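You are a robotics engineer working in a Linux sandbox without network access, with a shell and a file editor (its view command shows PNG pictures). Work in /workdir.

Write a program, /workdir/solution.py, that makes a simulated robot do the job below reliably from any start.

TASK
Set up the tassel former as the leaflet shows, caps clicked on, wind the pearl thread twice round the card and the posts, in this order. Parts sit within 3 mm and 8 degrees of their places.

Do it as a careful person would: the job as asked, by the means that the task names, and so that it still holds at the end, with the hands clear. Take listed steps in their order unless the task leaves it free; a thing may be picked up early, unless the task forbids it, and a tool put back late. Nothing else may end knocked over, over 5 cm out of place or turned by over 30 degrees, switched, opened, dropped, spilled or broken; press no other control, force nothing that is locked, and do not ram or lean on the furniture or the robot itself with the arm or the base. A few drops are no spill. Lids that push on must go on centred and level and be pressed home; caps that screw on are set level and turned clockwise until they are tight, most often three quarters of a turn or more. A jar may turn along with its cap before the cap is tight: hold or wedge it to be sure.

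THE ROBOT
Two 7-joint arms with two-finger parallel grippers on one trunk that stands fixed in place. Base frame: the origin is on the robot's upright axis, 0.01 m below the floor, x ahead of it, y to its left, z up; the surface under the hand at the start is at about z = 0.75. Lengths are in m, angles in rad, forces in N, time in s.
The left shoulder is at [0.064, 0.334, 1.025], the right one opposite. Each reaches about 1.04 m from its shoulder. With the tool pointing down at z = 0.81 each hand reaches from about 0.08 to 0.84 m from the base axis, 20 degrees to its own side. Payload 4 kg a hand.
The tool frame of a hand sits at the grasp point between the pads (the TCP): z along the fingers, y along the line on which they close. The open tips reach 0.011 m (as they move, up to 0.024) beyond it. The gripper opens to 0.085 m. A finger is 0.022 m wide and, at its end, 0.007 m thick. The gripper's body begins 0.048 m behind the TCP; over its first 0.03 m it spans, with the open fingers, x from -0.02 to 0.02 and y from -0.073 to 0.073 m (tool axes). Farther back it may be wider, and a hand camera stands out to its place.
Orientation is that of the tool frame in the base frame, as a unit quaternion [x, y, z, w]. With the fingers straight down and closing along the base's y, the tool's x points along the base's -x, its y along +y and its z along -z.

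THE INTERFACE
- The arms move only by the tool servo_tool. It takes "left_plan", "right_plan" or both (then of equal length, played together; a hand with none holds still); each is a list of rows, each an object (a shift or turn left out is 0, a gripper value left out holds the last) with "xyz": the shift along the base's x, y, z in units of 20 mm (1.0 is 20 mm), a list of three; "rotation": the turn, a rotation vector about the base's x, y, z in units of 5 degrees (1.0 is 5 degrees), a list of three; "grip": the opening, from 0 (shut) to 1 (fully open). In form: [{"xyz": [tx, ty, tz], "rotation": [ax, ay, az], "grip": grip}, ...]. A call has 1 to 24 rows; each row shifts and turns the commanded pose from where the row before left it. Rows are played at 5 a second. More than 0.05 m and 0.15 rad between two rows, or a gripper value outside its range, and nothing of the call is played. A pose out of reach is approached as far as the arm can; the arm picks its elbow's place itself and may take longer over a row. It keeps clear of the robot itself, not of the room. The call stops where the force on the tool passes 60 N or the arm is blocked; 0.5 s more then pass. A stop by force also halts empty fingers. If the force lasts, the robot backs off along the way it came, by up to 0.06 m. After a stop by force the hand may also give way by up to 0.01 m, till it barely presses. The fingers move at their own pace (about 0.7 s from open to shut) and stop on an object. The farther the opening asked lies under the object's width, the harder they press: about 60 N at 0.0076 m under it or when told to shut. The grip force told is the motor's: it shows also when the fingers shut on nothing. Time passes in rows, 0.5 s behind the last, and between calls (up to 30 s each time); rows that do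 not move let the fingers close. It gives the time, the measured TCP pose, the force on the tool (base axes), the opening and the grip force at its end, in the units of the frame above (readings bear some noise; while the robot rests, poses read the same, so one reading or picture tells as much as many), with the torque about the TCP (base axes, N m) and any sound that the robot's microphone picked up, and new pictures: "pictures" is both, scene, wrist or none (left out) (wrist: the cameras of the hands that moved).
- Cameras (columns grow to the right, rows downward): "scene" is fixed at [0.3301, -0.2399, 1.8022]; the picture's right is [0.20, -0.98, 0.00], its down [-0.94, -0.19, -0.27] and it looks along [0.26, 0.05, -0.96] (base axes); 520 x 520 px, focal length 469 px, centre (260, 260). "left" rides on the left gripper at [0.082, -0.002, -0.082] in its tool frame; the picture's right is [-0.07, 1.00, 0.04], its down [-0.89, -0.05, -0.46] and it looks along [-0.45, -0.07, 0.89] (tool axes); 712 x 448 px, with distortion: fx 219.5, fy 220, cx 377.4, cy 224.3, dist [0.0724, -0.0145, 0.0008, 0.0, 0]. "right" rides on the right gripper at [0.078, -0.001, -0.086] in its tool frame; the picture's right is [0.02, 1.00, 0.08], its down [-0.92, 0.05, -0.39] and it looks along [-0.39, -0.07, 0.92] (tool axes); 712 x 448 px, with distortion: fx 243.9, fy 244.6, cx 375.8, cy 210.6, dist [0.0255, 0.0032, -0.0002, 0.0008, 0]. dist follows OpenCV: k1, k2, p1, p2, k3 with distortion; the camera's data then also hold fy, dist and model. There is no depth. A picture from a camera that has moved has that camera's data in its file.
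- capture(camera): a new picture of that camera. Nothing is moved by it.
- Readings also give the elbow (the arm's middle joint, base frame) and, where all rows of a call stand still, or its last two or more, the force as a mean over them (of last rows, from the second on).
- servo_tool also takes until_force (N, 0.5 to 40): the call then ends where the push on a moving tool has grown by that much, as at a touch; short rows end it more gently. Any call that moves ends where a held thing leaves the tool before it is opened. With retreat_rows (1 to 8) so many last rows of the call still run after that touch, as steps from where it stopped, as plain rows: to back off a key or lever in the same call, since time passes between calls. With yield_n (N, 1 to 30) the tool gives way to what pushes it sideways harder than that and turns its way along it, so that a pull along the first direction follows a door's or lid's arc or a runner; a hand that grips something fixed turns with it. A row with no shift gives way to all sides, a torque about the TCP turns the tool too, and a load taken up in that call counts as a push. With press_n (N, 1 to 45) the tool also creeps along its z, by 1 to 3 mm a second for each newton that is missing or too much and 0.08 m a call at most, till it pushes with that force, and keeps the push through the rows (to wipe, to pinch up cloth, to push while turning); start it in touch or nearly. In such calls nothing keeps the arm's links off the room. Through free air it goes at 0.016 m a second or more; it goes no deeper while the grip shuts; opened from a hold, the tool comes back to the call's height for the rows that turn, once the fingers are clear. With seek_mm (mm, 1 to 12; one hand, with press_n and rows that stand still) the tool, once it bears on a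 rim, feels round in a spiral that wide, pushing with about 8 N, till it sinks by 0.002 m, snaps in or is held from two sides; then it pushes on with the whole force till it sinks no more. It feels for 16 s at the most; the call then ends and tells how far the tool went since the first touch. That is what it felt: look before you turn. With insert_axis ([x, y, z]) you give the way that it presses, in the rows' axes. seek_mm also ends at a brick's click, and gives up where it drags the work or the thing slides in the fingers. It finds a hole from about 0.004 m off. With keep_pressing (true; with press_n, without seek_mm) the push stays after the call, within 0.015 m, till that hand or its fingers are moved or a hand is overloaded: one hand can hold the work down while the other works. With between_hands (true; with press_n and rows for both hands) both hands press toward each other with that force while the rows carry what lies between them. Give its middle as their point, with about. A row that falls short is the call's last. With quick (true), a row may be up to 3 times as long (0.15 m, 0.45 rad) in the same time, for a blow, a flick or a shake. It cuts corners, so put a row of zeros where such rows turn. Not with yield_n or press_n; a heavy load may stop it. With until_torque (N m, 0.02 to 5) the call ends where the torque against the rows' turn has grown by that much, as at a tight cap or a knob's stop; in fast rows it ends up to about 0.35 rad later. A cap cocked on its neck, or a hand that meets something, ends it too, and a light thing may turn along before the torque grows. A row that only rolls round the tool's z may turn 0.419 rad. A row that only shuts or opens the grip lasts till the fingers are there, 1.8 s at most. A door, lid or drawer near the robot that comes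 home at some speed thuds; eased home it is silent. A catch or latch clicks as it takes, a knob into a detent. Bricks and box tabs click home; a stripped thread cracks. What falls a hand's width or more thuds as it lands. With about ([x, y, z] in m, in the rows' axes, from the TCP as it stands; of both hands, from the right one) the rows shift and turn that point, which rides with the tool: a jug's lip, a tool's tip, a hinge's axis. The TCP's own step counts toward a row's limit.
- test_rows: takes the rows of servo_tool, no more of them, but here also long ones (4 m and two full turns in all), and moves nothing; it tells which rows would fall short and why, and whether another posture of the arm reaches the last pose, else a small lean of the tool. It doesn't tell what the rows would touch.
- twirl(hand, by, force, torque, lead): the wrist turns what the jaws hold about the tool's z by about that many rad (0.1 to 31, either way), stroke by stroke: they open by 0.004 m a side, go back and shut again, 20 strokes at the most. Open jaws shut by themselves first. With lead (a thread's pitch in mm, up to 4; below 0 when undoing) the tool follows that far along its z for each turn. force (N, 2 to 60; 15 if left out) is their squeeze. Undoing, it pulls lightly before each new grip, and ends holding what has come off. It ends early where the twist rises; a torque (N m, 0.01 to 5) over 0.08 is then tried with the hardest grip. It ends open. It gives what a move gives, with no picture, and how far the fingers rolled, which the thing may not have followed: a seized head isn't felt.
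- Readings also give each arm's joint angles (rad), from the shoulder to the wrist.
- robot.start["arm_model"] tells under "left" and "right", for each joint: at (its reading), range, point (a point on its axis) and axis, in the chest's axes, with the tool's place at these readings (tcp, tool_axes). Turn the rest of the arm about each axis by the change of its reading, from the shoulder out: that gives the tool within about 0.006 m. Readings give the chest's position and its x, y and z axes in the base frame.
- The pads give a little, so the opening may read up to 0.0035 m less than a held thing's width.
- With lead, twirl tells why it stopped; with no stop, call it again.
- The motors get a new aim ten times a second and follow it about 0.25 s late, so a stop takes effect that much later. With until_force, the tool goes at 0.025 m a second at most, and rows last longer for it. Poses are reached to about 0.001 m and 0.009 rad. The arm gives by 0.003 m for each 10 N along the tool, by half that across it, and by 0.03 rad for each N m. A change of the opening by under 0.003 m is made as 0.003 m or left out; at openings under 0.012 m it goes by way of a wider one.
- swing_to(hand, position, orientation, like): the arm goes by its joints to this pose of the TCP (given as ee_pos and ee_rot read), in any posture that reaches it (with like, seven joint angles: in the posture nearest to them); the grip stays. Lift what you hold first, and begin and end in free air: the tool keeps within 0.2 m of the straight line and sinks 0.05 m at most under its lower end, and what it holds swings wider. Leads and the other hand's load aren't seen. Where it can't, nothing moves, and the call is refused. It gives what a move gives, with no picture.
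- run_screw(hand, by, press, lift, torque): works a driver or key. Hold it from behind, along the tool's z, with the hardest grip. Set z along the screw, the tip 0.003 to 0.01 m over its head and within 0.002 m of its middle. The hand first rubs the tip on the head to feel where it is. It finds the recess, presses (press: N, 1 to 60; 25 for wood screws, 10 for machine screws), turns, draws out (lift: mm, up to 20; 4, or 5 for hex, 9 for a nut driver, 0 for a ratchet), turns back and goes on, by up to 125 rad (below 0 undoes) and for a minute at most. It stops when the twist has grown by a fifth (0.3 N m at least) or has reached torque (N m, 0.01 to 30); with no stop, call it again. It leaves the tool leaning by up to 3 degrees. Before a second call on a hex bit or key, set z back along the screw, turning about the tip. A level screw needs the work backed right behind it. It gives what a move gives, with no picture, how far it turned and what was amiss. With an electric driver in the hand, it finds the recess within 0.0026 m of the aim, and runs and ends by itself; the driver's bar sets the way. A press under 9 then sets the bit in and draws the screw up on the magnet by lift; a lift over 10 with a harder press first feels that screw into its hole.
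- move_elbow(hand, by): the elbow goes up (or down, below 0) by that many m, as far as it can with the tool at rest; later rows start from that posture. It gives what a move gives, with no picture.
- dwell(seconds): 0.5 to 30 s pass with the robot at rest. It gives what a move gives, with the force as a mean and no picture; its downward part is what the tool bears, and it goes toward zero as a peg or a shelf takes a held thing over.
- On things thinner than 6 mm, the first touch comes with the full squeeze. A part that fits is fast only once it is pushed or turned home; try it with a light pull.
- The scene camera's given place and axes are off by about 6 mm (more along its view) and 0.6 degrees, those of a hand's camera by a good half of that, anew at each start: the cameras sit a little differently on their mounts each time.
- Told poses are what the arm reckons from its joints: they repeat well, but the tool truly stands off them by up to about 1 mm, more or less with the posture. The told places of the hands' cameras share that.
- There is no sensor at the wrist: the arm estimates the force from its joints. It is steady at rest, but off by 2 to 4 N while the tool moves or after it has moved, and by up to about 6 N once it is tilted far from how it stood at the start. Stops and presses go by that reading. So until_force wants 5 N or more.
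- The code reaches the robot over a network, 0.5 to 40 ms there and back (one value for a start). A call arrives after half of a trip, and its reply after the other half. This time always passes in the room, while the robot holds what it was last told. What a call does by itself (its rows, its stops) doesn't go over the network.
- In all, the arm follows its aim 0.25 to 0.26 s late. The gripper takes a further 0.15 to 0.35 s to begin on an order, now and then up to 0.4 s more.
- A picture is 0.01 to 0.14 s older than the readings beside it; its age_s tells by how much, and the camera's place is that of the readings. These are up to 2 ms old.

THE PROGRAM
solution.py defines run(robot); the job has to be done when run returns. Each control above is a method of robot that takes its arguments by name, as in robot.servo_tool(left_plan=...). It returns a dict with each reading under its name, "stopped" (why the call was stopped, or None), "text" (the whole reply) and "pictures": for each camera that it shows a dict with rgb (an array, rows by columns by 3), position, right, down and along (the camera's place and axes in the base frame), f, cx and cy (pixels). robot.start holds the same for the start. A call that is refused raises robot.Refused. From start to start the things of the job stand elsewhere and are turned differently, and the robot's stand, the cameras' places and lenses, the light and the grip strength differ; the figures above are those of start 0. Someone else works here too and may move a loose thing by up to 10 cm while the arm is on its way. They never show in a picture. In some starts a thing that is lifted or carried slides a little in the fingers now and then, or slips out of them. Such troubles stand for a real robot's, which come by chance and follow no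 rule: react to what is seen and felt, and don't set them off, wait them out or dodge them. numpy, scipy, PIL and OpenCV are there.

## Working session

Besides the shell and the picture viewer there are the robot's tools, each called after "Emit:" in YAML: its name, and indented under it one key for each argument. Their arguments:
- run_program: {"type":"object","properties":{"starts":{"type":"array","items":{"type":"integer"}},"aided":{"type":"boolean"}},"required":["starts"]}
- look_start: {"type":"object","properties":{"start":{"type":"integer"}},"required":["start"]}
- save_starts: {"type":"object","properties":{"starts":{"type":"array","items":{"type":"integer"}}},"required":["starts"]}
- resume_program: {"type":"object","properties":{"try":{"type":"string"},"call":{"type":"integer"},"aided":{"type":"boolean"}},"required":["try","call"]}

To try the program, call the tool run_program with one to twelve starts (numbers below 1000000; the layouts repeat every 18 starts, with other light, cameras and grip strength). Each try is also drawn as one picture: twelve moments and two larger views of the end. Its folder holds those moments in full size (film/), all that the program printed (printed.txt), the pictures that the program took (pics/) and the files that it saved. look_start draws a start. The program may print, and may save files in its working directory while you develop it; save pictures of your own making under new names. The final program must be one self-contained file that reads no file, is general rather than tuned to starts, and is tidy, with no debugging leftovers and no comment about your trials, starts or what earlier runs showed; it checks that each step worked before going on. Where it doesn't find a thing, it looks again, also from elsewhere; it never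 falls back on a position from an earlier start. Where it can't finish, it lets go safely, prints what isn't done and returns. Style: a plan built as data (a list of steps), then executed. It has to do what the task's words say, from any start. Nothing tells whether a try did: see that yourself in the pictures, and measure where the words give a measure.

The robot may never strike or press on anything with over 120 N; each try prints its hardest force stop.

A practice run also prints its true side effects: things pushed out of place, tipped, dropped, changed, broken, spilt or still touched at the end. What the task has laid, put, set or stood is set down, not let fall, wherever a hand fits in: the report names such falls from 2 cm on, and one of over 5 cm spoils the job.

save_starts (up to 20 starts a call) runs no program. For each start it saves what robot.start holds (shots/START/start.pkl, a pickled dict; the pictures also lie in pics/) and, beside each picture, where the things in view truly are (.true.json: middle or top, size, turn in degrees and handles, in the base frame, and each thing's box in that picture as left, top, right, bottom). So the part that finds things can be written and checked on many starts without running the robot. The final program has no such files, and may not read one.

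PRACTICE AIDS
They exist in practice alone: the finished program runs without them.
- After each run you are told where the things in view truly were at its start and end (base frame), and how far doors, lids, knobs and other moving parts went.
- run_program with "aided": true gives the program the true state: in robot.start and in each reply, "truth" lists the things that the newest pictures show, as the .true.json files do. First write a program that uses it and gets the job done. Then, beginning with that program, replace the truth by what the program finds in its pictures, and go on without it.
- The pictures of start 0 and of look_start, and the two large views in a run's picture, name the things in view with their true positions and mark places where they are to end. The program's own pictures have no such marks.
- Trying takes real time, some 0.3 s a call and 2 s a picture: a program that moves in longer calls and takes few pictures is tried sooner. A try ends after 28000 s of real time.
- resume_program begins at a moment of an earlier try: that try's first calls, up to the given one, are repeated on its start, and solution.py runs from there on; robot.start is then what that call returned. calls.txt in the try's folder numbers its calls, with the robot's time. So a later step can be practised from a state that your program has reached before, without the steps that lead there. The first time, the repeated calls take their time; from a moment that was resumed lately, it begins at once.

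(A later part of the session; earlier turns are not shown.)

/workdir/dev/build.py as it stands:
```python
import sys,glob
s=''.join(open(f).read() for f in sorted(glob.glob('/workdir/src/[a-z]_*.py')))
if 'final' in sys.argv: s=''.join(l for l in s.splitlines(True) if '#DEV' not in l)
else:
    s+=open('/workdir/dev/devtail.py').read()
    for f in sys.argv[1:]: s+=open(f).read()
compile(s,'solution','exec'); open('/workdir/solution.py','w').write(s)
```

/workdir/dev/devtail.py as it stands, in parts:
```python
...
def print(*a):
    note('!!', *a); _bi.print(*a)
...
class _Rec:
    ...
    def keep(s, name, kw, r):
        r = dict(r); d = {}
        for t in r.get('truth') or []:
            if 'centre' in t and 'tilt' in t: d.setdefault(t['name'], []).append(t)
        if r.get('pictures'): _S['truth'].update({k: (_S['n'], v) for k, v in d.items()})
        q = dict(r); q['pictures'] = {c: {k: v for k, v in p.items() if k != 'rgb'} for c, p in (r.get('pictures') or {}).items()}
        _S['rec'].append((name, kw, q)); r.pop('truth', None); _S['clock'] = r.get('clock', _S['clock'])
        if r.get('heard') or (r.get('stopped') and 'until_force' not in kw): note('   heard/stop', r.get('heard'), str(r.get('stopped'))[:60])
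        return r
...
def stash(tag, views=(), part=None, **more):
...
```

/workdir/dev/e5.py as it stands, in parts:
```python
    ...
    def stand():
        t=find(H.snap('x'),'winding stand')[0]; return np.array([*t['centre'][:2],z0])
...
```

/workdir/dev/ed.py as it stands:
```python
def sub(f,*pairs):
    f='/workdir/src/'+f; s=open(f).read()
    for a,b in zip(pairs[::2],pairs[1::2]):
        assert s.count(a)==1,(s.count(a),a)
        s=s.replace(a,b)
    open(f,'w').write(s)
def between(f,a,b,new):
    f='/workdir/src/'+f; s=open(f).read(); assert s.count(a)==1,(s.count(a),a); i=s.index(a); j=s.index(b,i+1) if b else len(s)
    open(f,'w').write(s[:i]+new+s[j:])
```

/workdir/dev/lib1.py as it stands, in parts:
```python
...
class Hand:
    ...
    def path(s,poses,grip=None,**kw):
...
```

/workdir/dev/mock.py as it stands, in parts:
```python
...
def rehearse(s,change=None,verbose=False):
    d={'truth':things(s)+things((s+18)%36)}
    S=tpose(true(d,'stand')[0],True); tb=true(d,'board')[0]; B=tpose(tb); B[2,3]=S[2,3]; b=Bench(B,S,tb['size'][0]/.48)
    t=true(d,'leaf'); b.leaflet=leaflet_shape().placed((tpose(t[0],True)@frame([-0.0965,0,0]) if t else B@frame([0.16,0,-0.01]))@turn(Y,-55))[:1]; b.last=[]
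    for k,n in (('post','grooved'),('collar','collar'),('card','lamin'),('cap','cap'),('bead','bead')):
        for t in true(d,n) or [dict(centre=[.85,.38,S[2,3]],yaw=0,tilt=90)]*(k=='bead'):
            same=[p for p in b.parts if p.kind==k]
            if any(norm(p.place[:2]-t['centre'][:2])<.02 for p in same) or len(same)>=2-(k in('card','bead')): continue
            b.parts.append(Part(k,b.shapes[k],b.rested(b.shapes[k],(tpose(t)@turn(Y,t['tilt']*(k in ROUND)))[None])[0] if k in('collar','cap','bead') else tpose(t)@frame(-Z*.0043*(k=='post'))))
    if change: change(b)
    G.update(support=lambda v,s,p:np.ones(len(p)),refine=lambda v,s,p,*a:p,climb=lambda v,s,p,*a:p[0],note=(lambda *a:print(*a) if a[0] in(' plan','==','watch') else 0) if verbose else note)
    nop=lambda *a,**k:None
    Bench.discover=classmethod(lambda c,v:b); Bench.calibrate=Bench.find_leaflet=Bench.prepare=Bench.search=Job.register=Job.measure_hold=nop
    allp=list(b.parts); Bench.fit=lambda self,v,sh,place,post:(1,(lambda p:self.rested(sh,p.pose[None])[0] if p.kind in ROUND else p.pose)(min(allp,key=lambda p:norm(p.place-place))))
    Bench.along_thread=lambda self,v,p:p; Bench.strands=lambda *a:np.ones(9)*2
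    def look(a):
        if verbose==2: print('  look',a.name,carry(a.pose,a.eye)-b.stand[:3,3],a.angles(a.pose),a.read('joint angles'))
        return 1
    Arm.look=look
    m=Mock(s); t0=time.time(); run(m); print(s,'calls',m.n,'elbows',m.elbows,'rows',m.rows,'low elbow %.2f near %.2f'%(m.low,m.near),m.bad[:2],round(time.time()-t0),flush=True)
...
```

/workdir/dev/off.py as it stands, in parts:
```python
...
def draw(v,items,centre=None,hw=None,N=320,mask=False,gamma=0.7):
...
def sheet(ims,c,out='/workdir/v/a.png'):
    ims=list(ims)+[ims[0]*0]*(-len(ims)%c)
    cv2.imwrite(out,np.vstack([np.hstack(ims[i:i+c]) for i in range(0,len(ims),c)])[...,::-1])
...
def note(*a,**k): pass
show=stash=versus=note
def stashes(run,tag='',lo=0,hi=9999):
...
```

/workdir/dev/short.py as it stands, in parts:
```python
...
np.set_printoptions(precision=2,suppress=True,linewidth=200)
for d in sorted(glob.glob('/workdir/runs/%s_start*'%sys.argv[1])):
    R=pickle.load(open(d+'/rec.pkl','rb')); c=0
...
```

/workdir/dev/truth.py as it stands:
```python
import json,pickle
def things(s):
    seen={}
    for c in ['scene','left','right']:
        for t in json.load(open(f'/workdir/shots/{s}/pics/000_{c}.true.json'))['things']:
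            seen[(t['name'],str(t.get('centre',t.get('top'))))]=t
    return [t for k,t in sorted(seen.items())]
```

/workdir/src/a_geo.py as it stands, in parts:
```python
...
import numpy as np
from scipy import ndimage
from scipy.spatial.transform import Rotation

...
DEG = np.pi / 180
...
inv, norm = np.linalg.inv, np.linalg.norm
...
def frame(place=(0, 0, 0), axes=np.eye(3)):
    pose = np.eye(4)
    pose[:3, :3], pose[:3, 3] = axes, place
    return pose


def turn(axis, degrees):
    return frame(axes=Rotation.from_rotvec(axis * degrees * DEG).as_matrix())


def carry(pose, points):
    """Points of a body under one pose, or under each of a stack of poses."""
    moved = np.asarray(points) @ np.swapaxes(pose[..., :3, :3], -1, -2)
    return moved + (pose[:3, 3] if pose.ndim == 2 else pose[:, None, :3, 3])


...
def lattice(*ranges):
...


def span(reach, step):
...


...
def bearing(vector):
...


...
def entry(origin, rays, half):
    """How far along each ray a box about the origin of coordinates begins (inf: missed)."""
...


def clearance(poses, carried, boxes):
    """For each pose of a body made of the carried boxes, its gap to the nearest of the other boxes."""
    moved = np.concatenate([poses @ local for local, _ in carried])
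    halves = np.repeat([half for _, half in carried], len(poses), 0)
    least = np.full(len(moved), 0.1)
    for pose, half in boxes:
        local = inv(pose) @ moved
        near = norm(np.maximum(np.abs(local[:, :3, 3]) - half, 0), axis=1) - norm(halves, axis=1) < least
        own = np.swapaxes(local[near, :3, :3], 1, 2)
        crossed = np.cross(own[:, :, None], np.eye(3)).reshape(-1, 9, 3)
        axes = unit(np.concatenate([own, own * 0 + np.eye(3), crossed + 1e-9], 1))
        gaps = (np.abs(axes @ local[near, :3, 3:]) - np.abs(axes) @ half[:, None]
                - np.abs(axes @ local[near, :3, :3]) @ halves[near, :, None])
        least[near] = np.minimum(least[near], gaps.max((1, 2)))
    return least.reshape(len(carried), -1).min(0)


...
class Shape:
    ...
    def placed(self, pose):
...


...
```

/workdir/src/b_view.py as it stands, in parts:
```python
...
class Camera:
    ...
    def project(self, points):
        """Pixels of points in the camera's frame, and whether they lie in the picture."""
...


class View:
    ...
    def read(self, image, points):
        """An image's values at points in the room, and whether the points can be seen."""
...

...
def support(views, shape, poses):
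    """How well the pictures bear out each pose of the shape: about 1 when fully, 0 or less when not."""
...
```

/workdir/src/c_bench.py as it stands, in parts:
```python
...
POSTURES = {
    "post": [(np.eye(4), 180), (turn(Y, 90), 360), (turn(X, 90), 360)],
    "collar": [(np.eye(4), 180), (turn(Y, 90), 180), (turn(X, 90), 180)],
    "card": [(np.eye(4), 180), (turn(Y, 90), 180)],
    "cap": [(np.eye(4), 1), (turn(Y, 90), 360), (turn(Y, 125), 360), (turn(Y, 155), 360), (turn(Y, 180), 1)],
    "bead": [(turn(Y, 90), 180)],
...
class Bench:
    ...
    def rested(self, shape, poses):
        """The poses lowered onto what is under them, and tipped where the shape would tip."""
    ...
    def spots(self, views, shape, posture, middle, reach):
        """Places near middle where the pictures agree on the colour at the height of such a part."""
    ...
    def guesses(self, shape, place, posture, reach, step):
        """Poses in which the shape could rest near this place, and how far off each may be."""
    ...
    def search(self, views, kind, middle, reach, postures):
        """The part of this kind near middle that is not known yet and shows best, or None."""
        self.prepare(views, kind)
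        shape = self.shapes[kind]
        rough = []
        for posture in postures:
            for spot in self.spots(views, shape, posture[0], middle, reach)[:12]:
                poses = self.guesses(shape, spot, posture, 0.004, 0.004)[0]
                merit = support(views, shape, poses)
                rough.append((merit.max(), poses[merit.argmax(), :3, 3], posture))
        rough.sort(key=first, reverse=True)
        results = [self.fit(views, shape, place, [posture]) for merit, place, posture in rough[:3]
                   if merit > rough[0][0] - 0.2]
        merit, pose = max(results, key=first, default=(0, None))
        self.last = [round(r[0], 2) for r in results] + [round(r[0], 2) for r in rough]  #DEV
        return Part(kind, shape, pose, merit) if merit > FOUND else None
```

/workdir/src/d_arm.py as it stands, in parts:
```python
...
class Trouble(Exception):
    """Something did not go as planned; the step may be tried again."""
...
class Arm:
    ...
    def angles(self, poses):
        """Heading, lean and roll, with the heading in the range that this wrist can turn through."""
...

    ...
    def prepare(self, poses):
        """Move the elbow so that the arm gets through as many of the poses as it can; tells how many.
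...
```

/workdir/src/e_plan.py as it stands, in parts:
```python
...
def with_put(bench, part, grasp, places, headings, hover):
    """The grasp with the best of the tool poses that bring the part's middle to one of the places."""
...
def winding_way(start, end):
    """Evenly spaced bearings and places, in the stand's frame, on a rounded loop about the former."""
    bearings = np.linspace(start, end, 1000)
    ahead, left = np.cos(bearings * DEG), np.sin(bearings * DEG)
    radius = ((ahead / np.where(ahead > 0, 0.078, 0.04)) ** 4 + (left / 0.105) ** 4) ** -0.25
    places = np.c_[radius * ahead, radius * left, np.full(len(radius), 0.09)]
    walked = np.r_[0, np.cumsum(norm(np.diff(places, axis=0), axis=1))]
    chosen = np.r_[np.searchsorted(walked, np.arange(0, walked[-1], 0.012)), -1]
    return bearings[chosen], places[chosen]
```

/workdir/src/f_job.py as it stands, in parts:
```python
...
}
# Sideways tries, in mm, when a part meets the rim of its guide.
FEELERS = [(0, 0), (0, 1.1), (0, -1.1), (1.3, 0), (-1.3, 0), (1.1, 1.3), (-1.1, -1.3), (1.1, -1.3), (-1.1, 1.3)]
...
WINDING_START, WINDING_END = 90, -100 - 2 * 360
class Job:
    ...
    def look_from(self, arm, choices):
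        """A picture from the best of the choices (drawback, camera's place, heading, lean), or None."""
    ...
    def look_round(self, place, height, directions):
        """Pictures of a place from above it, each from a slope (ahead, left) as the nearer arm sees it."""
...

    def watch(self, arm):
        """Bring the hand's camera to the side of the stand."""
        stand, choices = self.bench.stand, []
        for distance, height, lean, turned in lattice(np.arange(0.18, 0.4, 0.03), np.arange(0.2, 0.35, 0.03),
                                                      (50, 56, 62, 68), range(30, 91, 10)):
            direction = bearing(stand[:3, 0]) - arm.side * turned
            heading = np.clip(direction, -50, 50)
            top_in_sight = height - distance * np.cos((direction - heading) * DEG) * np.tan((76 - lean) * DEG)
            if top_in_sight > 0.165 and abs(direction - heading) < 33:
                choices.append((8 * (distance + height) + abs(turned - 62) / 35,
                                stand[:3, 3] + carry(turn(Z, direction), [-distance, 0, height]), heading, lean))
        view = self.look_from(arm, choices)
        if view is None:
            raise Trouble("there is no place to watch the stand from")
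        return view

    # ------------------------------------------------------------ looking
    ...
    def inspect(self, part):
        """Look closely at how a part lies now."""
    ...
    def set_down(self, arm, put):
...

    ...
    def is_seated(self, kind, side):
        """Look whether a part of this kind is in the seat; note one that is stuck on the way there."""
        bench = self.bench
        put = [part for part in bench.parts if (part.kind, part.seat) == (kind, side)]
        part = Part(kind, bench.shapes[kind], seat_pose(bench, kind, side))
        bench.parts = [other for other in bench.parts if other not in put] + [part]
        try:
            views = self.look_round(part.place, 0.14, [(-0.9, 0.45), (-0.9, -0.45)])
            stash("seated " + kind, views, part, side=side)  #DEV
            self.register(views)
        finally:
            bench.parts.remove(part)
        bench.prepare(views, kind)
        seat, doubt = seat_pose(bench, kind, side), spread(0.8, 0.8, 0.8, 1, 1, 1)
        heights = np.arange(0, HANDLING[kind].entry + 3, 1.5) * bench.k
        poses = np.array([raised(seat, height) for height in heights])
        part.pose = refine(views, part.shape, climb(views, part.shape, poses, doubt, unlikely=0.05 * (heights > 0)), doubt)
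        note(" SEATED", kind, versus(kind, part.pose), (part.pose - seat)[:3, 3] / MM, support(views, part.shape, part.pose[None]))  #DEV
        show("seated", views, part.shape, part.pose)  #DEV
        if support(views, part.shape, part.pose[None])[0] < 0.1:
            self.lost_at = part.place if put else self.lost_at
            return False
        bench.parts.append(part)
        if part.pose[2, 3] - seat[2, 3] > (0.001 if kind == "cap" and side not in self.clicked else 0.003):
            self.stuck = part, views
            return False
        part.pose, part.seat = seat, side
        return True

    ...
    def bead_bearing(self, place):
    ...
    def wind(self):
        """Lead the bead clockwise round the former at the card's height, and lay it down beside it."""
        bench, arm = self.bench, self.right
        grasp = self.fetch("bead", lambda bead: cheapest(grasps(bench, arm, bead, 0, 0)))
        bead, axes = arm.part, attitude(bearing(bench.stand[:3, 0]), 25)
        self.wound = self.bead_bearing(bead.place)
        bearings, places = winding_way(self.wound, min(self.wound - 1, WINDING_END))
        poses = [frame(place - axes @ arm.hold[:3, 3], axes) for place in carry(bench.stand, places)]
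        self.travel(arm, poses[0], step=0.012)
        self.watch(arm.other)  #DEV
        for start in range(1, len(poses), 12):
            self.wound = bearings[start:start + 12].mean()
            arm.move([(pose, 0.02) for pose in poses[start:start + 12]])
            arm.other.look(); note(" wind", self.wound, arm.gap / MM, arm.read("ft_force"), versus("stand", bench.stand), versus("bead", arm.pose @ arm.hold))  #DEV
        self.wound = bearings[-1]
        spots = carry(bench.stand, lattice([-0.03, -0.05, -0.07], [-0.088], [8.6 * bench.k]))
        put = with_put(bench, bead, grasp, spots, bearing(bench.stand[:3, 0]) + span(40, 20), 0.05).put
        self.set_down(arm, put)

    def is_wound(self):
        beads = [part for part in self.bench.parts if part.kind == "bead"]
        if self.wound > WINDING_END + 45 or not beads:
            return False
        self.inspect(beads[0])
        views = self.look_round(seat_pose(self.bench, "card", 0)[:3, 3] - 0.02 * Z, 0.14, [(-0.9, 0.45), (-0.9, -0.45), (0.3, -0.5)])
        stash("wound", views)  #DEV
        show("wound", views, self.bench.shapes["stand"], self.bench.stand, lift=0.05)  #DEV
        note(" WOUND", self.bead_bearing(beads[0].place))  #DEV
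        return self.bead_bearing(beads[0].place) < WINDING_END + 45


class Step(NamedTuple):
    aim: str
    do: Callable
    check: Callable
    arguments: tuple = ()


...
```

View /workdir/v/a.png

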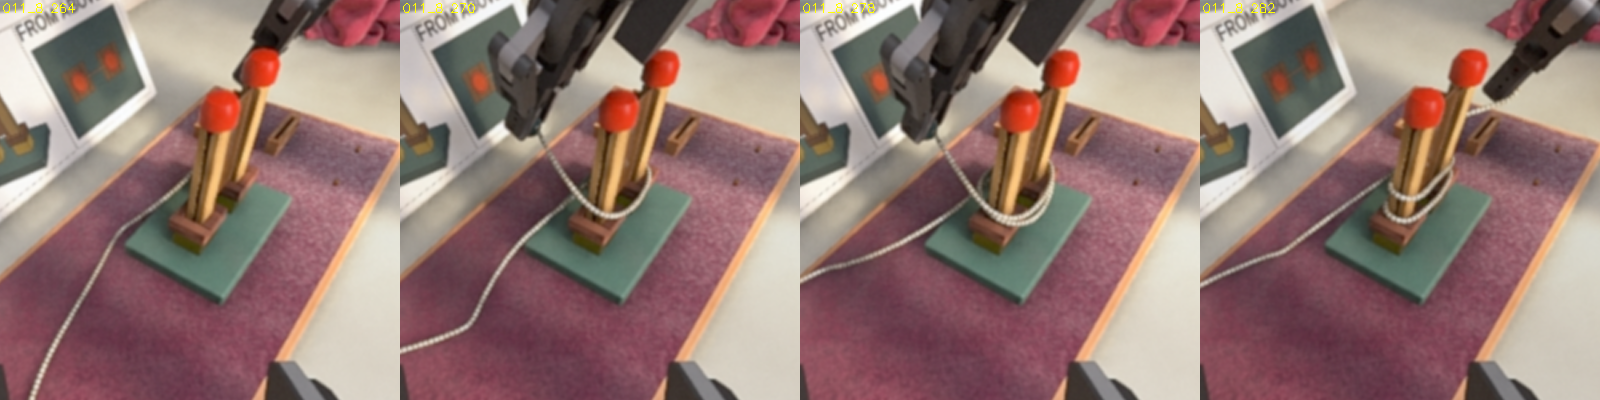

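```bash
cd /workdir/dev && python3 - <<'E'
from ed import *
sub('a_geo.py','from scipy import ndimage\n','from scipy import ndimage, signal\n')
open('/workdir/src/c_bench.py','a').write('''
    def strands(self, views):
        """How many strands of the thread are seen to cross in front of the card."""
        heights, counts = np.arange(34, 112, 0.5), []
        for view, y in itertools.product(views, span(16, 4)):
            colours = view.read(view.rgb, carry(self.stand, lattice([-15], y + span(2, 1), heights) * self.k))[0]
            blue = np.log(colours[:, 2].reshape(-1, len(heights)).mean(0))
            ridges = ndimage.white_tophat(blue, 40)
            counts.append(len(signal.find_peaks(ridges, height=max(0.35, 0.6 * ridges.max()), prominence=0.1)[0]))
        self.last = counts  #DEV
        return sorted(counts)[len(counts) * 2 // 3]
''')
sub('e_plan.py','np.full(len(radius), 0.09)','np.full(len(radius), 0.108)')
sub('f_job.py','''        spots = carry(bench.stand, lattice([-0.03, -0.05, -0.07], [-0.088], [8.6 * bench.k]))
        put = with_put(bench, bead, grasp, spots, bearing(bench.stand[:3, 0]) + span(40, 20), 0.05).put
        self.set_down(arm, put)
''','''        for spot in carry(bench.stand, lattice([-0.025, -0.04, -0.055, -0.07], [-0.088], [8.6 * bench.k])):
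            laid = with_put(bench, bead, grasp._replace(cost=0), [spot], bearing(bench.stand[:3, 0]) + span(40, 20), 0.05)
            if laid.cost < 2:
                break
        note(" lay", laid.cost, carry(inv(bench.stand), spot), arm.angles(laid.put))  #DEV
        self.set_down(arm, laid.put)
''')
between('f_job.py','    def is_wound(self):','class Step','''    def is_wound(self):
        """Look whether the bead lies at the end of the second turn, and two strands cross the card."""
        bench = self.bench
        beads = [part for part in bench.parts if part.kind == "bead"]
        if self.wound > WINDING_END + 30 or not beads:
            return False
        self.inspect(beads[0])
        views = self.look_round(carry(bench.stand, 0.065 * Z), 0.14, FRONT_VIEWS)
        stash("wound", views)  #DEV
        show("wound", views + self.look_round(carry(bench.stand, 0.065 * Z), 0.14, [(0.3, -0.5)]), bench.shapes["stand"], bench.stand, lift=0.05)  #DEV
        note(" WOUND", self.bead_bearing(beads[0].place), bench.strands(views), bench.last)  #DEV
        return self.bead_bearing(beads[0].place) < WINDING_END + 30 and bench.strands(views) >= 2


''')
sub('f_job.py','''self.look_round(part.place, 0.14, [(-0.9, 0.45), (-0.9, -0.45)])''','''self.look_round(part.place, 0.14, FRONT_VIEWS)''',
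'''# Sideways tries''','''FRONT_VIEWS = [(-0.9, 0.45), (-0.9, -0.45)]
# Sideways tries''')
sub('../dev/mock.py','Bench.strands=lambda *a:np.ones(9)*2','Bench.strands=lambda *a:2')
E
python3 - <<'E'
import sys; sys.path.insert(0,'/workdir/dev')
from off import *
for run in ('011_2','011_8'):
    for tag in ('wound','seated ca'):
        for s,job,V,part in stashes(run,tag):
            print(run,s['tag'],job.bench.strands(V[:2]),job.bench.last)
E
python3 build.py; grep -hE "SEATED| held|lower|survey| over|gap" ../runs/011_start8/log.txt | cut -c1-140
```

```text
011_2 wound 2 [2, 2, 2, 2, 2, 2, 2, 2, 2, 0, 2, 2, 2, 2, 2, 2, 1, 2]
011_2 seated card 0 [0, 0, 0, 0, 0, 0, 0, 0, 1, 0, 0, 0, 0, 0, 0, 0, 0, 0]
011_2 seated cap 0 [0, 0, 0, 0, 0, 0, 0, 0, 0, 0, 0, 0, 0, 0, 0, 0, 0, 0]
011_2 seated cap 0 [0, 0, 0, 0, 0, 0, 0, 0, 0, 0, 0, 0, 0, 0, 0, 0, 0, 0]
011_8 wound 1 [1, 1, 1, 1, 1, 1, 1, 2, 2, 2, 1, 1, 1, 2, 1, 0, 0, 0]
011_8 seated card 0 [1, 0, 1, 0, 0, 0, 0, 0, 1, 1, 0, 0, 0, 0, 1, 0, 0, 0]
011_8 seated cap 0 [0, 0, 0, 0, 0, 0, 0, 0, 0, 1, 1, 0, 0, 0, 0, 0, 0, 0]
011_8 seated cap 0 [0, 0, 0, 1, 0, 0, 0, 0, 1, 1, 0, 0, 0, 1, 1, 0, 0, 0]
#22 survey post [0.83 0.85 0.60 0.59 0.21] <0.7 -0.2 1.2 y-1 t0/0>
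#22 survey post [0.83 0.60 0.21 0.16 0.15] <0.3 -0.6 1.4 y-0 t0/0>
#22 survey cap [1.13 1.13 0.85] <1.0 -0.6 0.0 y0 t5/0>
#22 survey cap [1.00 0.85 -0.06] <0.6 -0.3 0.7 y-0 t4/0>
#22 survey collar [0.83 0.66 0.24 0.24 0.23] <0.5 -0.7 0.5 y-0 t24/23>
#22 survey collar [0.27 0.24 0.32 0.24 0.24] None
#34 survey bead [0.77 0.59] <0.3 0.6 1.3 y-0 t95/67>
#41  over <0.7 0.3 1.7 y-0 t0/0> [0.43]
#43  gap 18.0 17.8 [-0.10 -0.18 -0.11]
#48  held [-0.56 0.14 0.61] [-0.33 0.02 0.19] <0.6 -0.6 -0.2 y-0 t0/0> [0.36 0.62]
#50  lower [0 0] 6 left -0.13 entry 19.8 [-0.27 -0.39] [0.30 -1.80 6.2]
#58  SEATED post <-0.0 -0.6 0.9 y0 t0/0> [-0.06 -0.29 0.66] [1.05]
#64  over <0.5 -0.6 1.5 y0 t0/0> [0.40]
#66  gap 18.0 17.8 [-0.11 -0.28 -0.12]
#71  held [-0.12 -0.12 0.70] [0.09 0.02 0.09] <0.4 -0.1 0.9 y0 t0/1> [0.40 0.71]
#73  lower [0 0] 6 left 0.46 entry 19.8 [0.14 -0.23] [1.50 -0.50 2.3]
#81  SEATED post <-0.3 -0.9 1.0 y0 t0/0> [0.12 0.03 0.59] [1.07]
#89  over <1.0 -0.6 -0.3 y-0 t23/23> [0.50]
#91  gap 36.9 36.9 [0.39 -0.14 0.79]
#96  held [1.17 0.39 0.29] [0.06 -1.40 0.28] <1.0 0.1 0.6 y0 t2/1> [0.84 0.00]
#98  lower [0 0] 6 left 85.8 entry 91.2 [1.90 -0.51] [-2.1 0.70 4.6]
#99  lower [0 0] 10 left 85.0 entry 91.2 [0.20 0.99] [-1.80 0.20 4.5]
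#100  lower [0 0] 15 left 0.31 entry 91.2 [-1.00 -0.61] [-2.1 1.50 9.7]
#108  SEATED collar <-0.7 -0.0 0.4 y0 t1/0> [-0.26 -0.73 0.32] [0.40]
#129  over <0.4 -0.9 1.1 y1 t2/0> [0.77]
#131  gap 36.9 36.9 [0.11 -0.33 0.54]
#137  held [-1.18 0.41 0.12] [0.38 0.04 -0.07] <-0.6 0.2 0.3 y0 t1/2> [0.87 0.00]
#140  lower [0 0] 6 left 0.08 entry 91.2 [0.52 -0.08] [1.60 -0.40 4.2]
#147  SEATED collar <0.2 -0.5 0.6 y0 t1/0> [0.32 0.15 0.26] [0.44]
#156  over <1.0 -0.6 -0.2 y0 t3/3> [0.20]
#158  gap 1.90 1.98 [-0.27 0.37 -0.30]
#163  held [-1.67 0.46 0.44] [0.11 0.28 -0.07] <0.8 -1.1 -0.3 y0 t0/1> [0.05 0.71]
#165  lower [0 0] 6 left 78.6 entry 79.3 [0.43 0.64] [0.40 -0.70 0.90]
#169  held [-0.69 -0.05 0.98] [0.41 0.86 0.11] <0.3 -1.6 -2.1 y0 t1/1> [0.06 0.69]
#172  lower [0 0] 6 left -2.4 entry 79.3 [-0.19 -0.11] [0.20 0.60 3.1]
#181  SEATED card <0.5 0.1 0.8 y1 t0/0> [-0.23 0.01 -0.14] [0.39]
#190  over <1.1 0.1 0.1 y-0 t3/0> [0.66]
#192  gap 23.6 23.8 [0.02 0.45 -0.67]
#197  held [-0.13 0.07 0.51] [0.17 -0.80 0.19] <0.4 0.7 -0.7 y-0 t1/4> [0.79 0.63]
#199  lower [0 0] 6 left 1.26 entry 8.9 [0.31 -0.17] [0.10 -0.20 -0.30]
#210  SEATED cap <-0.4 0.1 0.8 y0 t1/0> [0.43 -0.30 0.38] [1.09]
#225  over <0.4 -0.5 -0.4 y0 t1/0> [0.83]
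#227  gap 23.2 23.8 [0.14 0.32 -0.49]
#232  held [-0.85 -0.25 -0.12] [0.37 0.66 -0.26] <-0.1 0.1 -0.8 y0 t1/1> [0.70 0.37]
#234  lower [0 0] 6 left 0.35 entry 8.9 [0.06 0.44] [0.70 -0.20 4.2]
#244  SEATED cap <-0.2 -0.6 0.6 y-0 t1/0> [0.47 -0.48 0.26] [1.07]
#253  over <-0.1 0.1 0.1 y-0 t91/67> [0.76]
#255  gap 18.0 17.8 [-0.35 0.08 -0.75]
```

```bash
cd /workdir/dev && python3 - <<'E'
from off import *
ims=[]
for s,job,V,part in stashes('011_8','held collar'):
    job.bench.prepare(V,'collar',part); ims.append(draw(V[1],[(part.shape,part.pose)],part.place,0.08,300,mask=True)); print(job.left.angles(V[1].tool),job.right.angles(V[0].tool),V[1].camera.project(carry(inv(V[1].pose),part.place)))
for s,job,V,part in stashes('011_8','survey'):
    b=job.bench; b.prepare(V,'collar')
    for v in V[2:4]:
        ims.append(draw(v,[],np.array([0.576,0.067,0.762]),0.05,300))
    P=frame([0.576,0.067,0.762])@turn(Z,-19); print(support(V,b.shapes['collar'],P[None]),carry(inv(b.board),P[:3,3]))
    P=frame([0.511,-0.232,0.76])@turn(Z,15); print(support(V,b.shapes['collar'],b.rested(b.shapes['collar'],P[None])),carry(inv(b.board),P[:3,3]))
    print(b.spots(V,b.shapes['collar'],np.eye(4),b.board[:3,3],.42)[:16])
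for s,job,V,part in stashes('011_8','wound'):
    b=job.bench
    im=np.hstack([v.read(v.rgb,carry(b.stand,lattice([-15],np.linspace(30,-30,150),np.linspace(130,10,300))*b.k))[0].reshape(150,300,3).transpose(1,0,2) for v in V[:2]])
    ims.append(np.clip(im,0,255).astype(np.uint8))
sheet(ims,5)
E
grep -E "^#(10[89]|11|12)[0-9]* " ../runs/011_start8/log.txt | cut -c1-150
```

```text
[50.17 50.06  0.08] [ 3.62 37.81 -0.03] (array([331.24,  88.15]), np.True_)
[-50.05  49.94  -0.19] [ 3.53 41.27  0.26] (array([365.26, 126.64]), np.True_)
[0.78] [-0.05  0.23  0.01]
[0.8] [-0.13 -0.07  0.  ]
[[ 0.21 -0.23  0.75]
 [ 0.21 -0.33  0.75]
 [ 0.21 -0.14  0.75]
 [ 0.21 -0.01  0.75]
 [ 0.51 -0.23  0.75]
 [ 0.58  0.08  0.75]
 [ 0.59  0.26  0.75]
 [ 1.04 -0.32  0.75]
 [ 0.64 -0.32  0.77]
 [ 0.72 -0.29  0.77]
 [ 0.73 -0.32  0.76]
 [ 0.73 -0.35  0.76]
 [ 0.52 -0.35  0.75]
 [ 0.9   0.24  0.75]
 [ 0.51  0.01  0.76]
 [ 0.64 -0.19  0.77]]
#108  register <-0.3 0.2 0.5 y-0 t0/0> [0.80 0.51]
#108  SEATED collar <-0.7 -0.0 0.4 y0 t1/0> [-0.26 -0.73 0.32] [0.40]
#108 == collar on the left post
#123 hunt collar [0.44 0.42 0.46 0.39 0.34 0.31] <-1.8 -15.6 12.0 y40 t105/0>
#127 inspect collar [0.77 0.23 0.35] <0.2 -1.1 1.1 y1 t2/0>
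#127  plan True right 1.01 [-18.3 40.0 -1.02] 41.1 50.9 0
#129  over <0.4 -0.9 1.1 y1 t2/0> [0.77]
```

View /workdir/v/a.png

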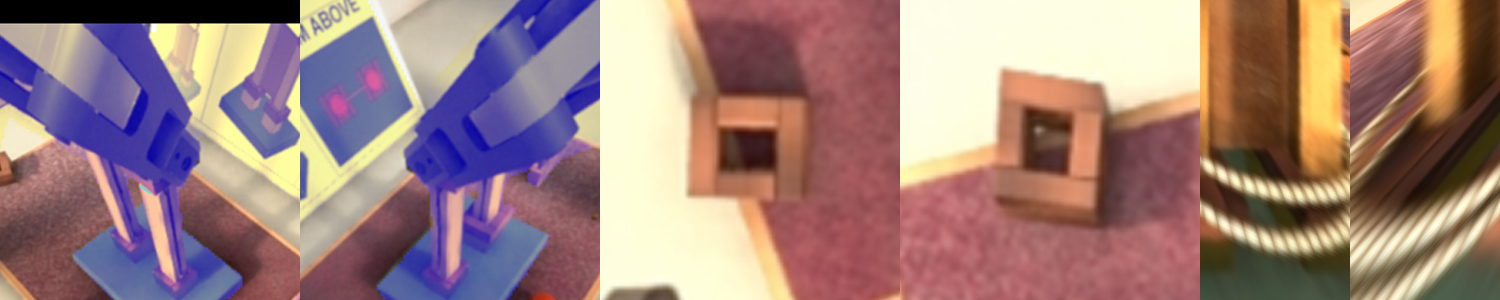

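```bash
cd /workdir/dev && python3 - <<'E'
from ed import *
between('c_bench.py','    def strands(self, views):','',''' \
   def strands(self, views):
        """How many strands of the thread are seen to pass in front of both posts, above the collars."""
        heights, counts = np.arange(41, 112, 0.5), {-1: [], 1: []}
        for view, side, y in itertools.product(views, counts, (21, 24, 27, 30, 33)):
            line = carry(self.stand, lattice([-15], side * y + span(1.5, 0.75), heights) * self.k)
            blue = view.read(view.rgb, line)[0][:, 2].reshape(-1, len(heights)).mean(0)
            ridges = ndimage.white_tophat(np.log(blue), 40)
            peaks = signal.find_peaks(ridges, height=max(0.3, 0.45 * ridges.max()), prominence=0.08)[0]
            counts[side].append(len(peaks))
        self.last = counts  #DEV
        return min(sorted(seen)[len(seen) * 2 // 3] for seen in counts.values())
''')
sub('c_bench.py','''            for spot in self.spots(views, shape, posture[0], middle, reach)[:12]:
                poses = self.guesses(shape, spot, posture, 0.004, 0.004)[0]
''','''            for spot in self.spots(views, shape, posture[0], middle, reach)[:14]:
                poses = self.guesses(shape, spot, posture, 0.012 if kind == "collar" else 0.004, 0.004)[0]
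''')
between('f_job.py','    def watch(self, arm):','        view = self.look_from(arm, choices)','''    def watch(self, arm):
        """Bring the hand's camera to where it sees the stand and the other hand's part from the side."""
        stand, holder, choices = self.bench.stand, arm.other, []
        skin = carry(holder.pose @ holder.hold, holder.part.shape.skin)
        for distance, height, lean, turned in lattice(np.arange(0.18, 0.4, 0.03), np.arange(0.17, 0.35, 0.02),
                                                      (50, 56, 62, 68, 74), range(30, 101, 10)):
            direction = bearing(stand[:3, 0]) - arm.side * turned
            heading, eye = np.clip(direction, -50, 50), stand[:3, 3] + carry(turn(Z, direction), [-distance, 0, height])
            top_in_sight = height - distance * np.cos((direction - heading) * DEG) * np.tan((76 - lean) * DEG)
            if 0.165 < top_in_sight < 0.21 and abs(direction - heading) < 36:
                drawback = 8 * (distance + height) + abs(turned - 62) / 35 + (lean - 50) / 60
                choices.append((drawback + 0.3 / (0.05 + in_sight(eye, skin, holder.placed())), eye, heading, lean))
''')
sub('a_geo.py','''def clearance(poses''','''def in_sight(eye, points, boxes):
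    """The share of the points that none of the boxes hides from the eye."""
    return np.all([entry((eye - pose[:3, 3]) @ pose[:3, :3], (points - eye) @ pose[:3, :3], half) > 1
                   for pose, half in boxes], 0).mean()


def clearance(poses''')
sub('f_job.py','''        skin = carry(holder.pose @ holder.hold, holder.part.shape.skin)
        for distance''','''        skin, gripper = carry(holder.pose @ holder.hold, holder.part.shape.skin), holder.placed()
        for distance''','in_sight(eye, skin, holder.placed())','in_sight(eye, skin, gripper)',
'''            raise Trouble("there is no place to watch the stand from")
''','''            raise Trouble("there is no place to watch the stand from")
        note("watch", carry(inv(stand) @ arm.pose, arm.eye), arm.angles(arm.pose), in_sight(carry(arm.pose, arm.eye), skin, gripper))  #DEV
''')
E
python3 - <<'E'
import sys; sys.path.insert(0,'/workdir/dev')
from off import *
for run in ('011_2','011_8'):
    for tag in ('wound','seated card'):
        for s,job,V,part in stashes(run,tag):
            print(run,s['tag'],job.bench.strands(V[:2]),job.bench.last)
for s,job,V,part in stashes('011_8','survey'):
    b=job.bench
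    for kind in ("post", "post", "cap", "cap", "collar", "collar"):
        t=time.time(); p=b.search(V,kind,b.board[:3,3],0.42,POSTURES[kind][:1]); b.parts+=[p] if p else []; print(kind,np.array(b.last[:6]),p and p.place,time.time()-t)
E
(V=1 python3 mock.py 8 2 > /tmp/m0.txt 2>&1 & V=1 python3 mock.py 0 4 > /tmp/m1.txt 2>&1; wait); cat /tmp/m0.txt /tmp/m1.txt | grep -vE "^==| plan" | cut -c1-150
```

```text
011_2 wound 2 {-1: [1, 1, 2, 2, 3, 2, 2, 1, 1, 3], 1: [2, 2, 2, 2, 2, 2, 2, 3, 3, 2]}
011_2 seated card 0 {-1: [0, 0, 0, 0, 0, 0, 0, 0, 0, 0], 1: [1, 0, 1, 1, 1, 0, 0, 0, 0, 0]}
011_8 wound 2 {-1: [1, 1, 1, 2, 2, 2, 2, 3, 2, 2], 1: [1, 2, 2, 2, 2, 2, 2, 2, 1, 1]}
011_8 seated card 0 {-1: [0, 0, 0, 0, 0, 1, 1, 1, 0, 0], 1: [0, 0, 0, 0, 0, 0, 0, 0, 0, 0]}
post [0.83 0.85 0.6  0.59 0.21 0.15] [ 0.71 -0.29  0.81] 1.8421826362609863
post [0.83 0.6  0.21 0.16 0.15 0.06] [ 0.71 -0.35  0.81] 1.321913480758667
cap [1.13 1.13 0.85] [ 0.53 -0.14  0.77] 0.8413493633270264
cap [ 1.    0.85 -0.06] [ 0.53 -0.35  0.77] 0.8375709056854248
collar [0.83 0.66 0.37 0.31 0.29 0.28] [ 0.51 -0.23  0.76] 4.834495544433594
collar [0.8  0.33 0.35 0.37 0.31 0.29] [0.58 0.07 0.76] 5.198657989501953
watch [-0.06  0.17  0.25] [-50.  50.  -0.] 0.5655737704918032
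Traceback (most recent call last):
  File "/workdir/dev/mock.py", line 69, in <module>
    for s in sys.argv[1:]: rehearse(int(s),verbose=int(os.environ.get('V',0)))
                           ~~~~~~~~^^^^^^^^^^^^^^^^^^^^^^^^^^^^^^^^^^^^^^^^^^^
  File "/workdir/dev/mock.py", line 67, in rehearse
    m=Mock(s); t0=time.time(); run(m); print(s,'calls',m.n,'elbows',m.elbows,'rows',m.rows,'low elbow %.2f near %.2f'%(m.low,m.near),m.bad[:2],round(t
                               ~~~^^^
  File "all", line 1678, in run
  File "all", line 1665, in attempt
  File "all", line 1586, in is_seated
TypeError: rehearse.<locals>.<lambda>() got an unexpected keyword argument 'unlikely'
watch [-0.09  0.16  0.23] [-50.  56.  -0.] 0.5573770491803278
Traceback (most recent call last):
  File "/workdir/dev/mock.py", line 69, in <module>
    for s in sys.argv[1:]: rehearse(int(s),verbose=int(os.environ.get('V',0)))
                           ~~~~~~~~^^^^^^^^^^^^^^^^^^^^^^^^^^^^^^^^^^^^^^^^^^^
  File "/workdir/dev/mock.py", line 67, in rehearse
    m=Mock(s); t0=time.time(); run(m); print(s,'calls',m.n,'elbows',m.elbows,'rows',m.rows,'low elbow %.2f near %.2f'%(m.low,m.near),m.bad[:2],round(t
                               ~~~^^^
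  File "all", line 1678, in run
  File "all", line 1665, in attempt
  File "all", line 1586, in is_seated
TypeError: rehearse.<locals>.<lambda>() got an unexpected keyword argument 'unlikely'
```

```bash
cd /workdir/dev && sed -i 's/climb=lambda v,s,p,\*a:p\[0\]/climb=lambda v,s,p,*a,**k:p[0]/' mock.py; (V=1 python3 mock.py 8 2 > /tmp/m0.txt 2>&1 & V=1 python3 mock.py 0 4 > /tmp/m1.txt 2>&1; wait); cat /tmp/m0.txt /tmp/m1.txt | grep -vE "^==| plan" | cut -c1-60,100-200
```

```text
watch [-0.06  0.17  0.25] [-50.  50.  -0.] 0.565573770491803
watch [-0.09  0.16  0.27] [-50.  50.   0.] 0.540983606557377
watch [-0.06  0.17  0.23] [-50.  56.  -0.] 0.25
watch [-0.09 -0.16  0.23] [50. 56.  0.] 0.3392857142857143
watch [-0.09  0.16  0.27] [-50.  50.  -0.] 0.807692307692307
watch [-0.06  0.17  0.25] [-50.  50.  -0.] 0.6125
watch [-0.06  0.17  0.25] [-50.  50.  -0.] 0.525
watch [-0.16  0.09  0.21] [-26.  62.  -0.] 1.0
The former is set up and the thread is wound twice round it.
8 calls 181 elbows 13 rows 1847 low elbow 1.00 near 0.14 [] 
watch [-0.09  0.16  0.25] [-50.  50.  -0.] 0.557377049180327
watch [-0.09  0.16  0.23] [-50.  56.  -0.] 0.565573770491803
watch [-0.09  0.16  0.23] [-50.  56.  -0.] 0.267857142857142
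watch [-0.09  0.16  0.21] [-50.  62.  -0.] 0.339285714285714
watch [-0.09  0.16  0.25] [-50.  50.  -0.] 0.807692307692307
watch [-0.09  0.16  0.25] [-50.  50.  -0.] 0.7
watch [-0.06  0.17  0.25] [-50.  50.   0.] 0.775
watch [-0.15  0.18  0.23] [-50.  62.  -0.] 0.65
The former is set up and the thread is wound twice round it.
2 calls 188 elbows 14 rows 1855 low elbow 1.03 near 0.14 [] 
watch [-0.09  0.16  0.23] [-50.  56.  -0.] 0.557377049180327
watch [-0.09  0.16  0.23] [-50.  56.  -0.] 0.557377049180327
watch [-0.09  0.16  0.23] [-50.  56.  -0.] 0.25
watch [-0.09  0.16  0.21] [-50.  62.  -0.] 0.321428571428571
watch [-0.09  0.16  0.23] [-50.  56.  -0.] 0.807692307692307
watch [-0.06  0.17  0.25] [-50.  50.  -0.] 0.55
watch [-0.06  0.17  0.23] [-50.  56.  -0.] 0.475
watch [-0.16  0.09  0.21] [-28.  62.  -0.] 1.0
The former is set up and the thread is wound twice round it.
0 calls 197 elbows 22 rows 1980 low elbow 1.01 near 0.15 [] 
watch [-0.09  0.16  0.27] [-42.  50.  -0.] 0.557377049180327
watch [-0.09  0.16  0.27] [-42.  50.  -0.] 0.532786885245901
watch [-0.16  0.09  0.21] [-12.  62.  -0.] 0.642857142857142
watch [-0.09  0.16  0.21] [-42.  62.  -0.] 0.375
watch [-0.09 -0.16  0.25] [50. 50.  0.] 0.8076923076923077
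watch [-0.16  0.09  0.21] [-12.  62.  -0.] 0.575
watch [-0.    0.18  0.25] [-50.  50.   0.] 0.5
watch [-0.16  0.09  0.21] [-12.  62.  -0.] 1.0
The former is set up and the thread is wound twice round it.
4 calls 195 elbows 14 rows 1851 low elbow 1.01 near 0.14 [] 
```

```bash
cd /workdir/dev && python3 build.py; cat > sum.py <<'E'
# sum.py NNN : troubles and key figures of a batch
import sys,glob,re
for d in sorted(glob.glob('/workdir/runs/%s_start*'%sys.argv[1]),key=lambda d:int(d.split('start')[1])):
    L=open(d+'/log.txt').read().splitlines(); print('---',d.split('/')[-1])
    for l in L:
        if ('!!' in l and 'is set up' not in l) or 'WOUND' in l or 'END' in l or ' hunt' in l or ('heard/stop' in l and 'snap' not in l) or ('survey' in l and 'None' in l): print(' ',re.sub(r'\{.*','',l)[:130])
E
```

```text
(no output)
```

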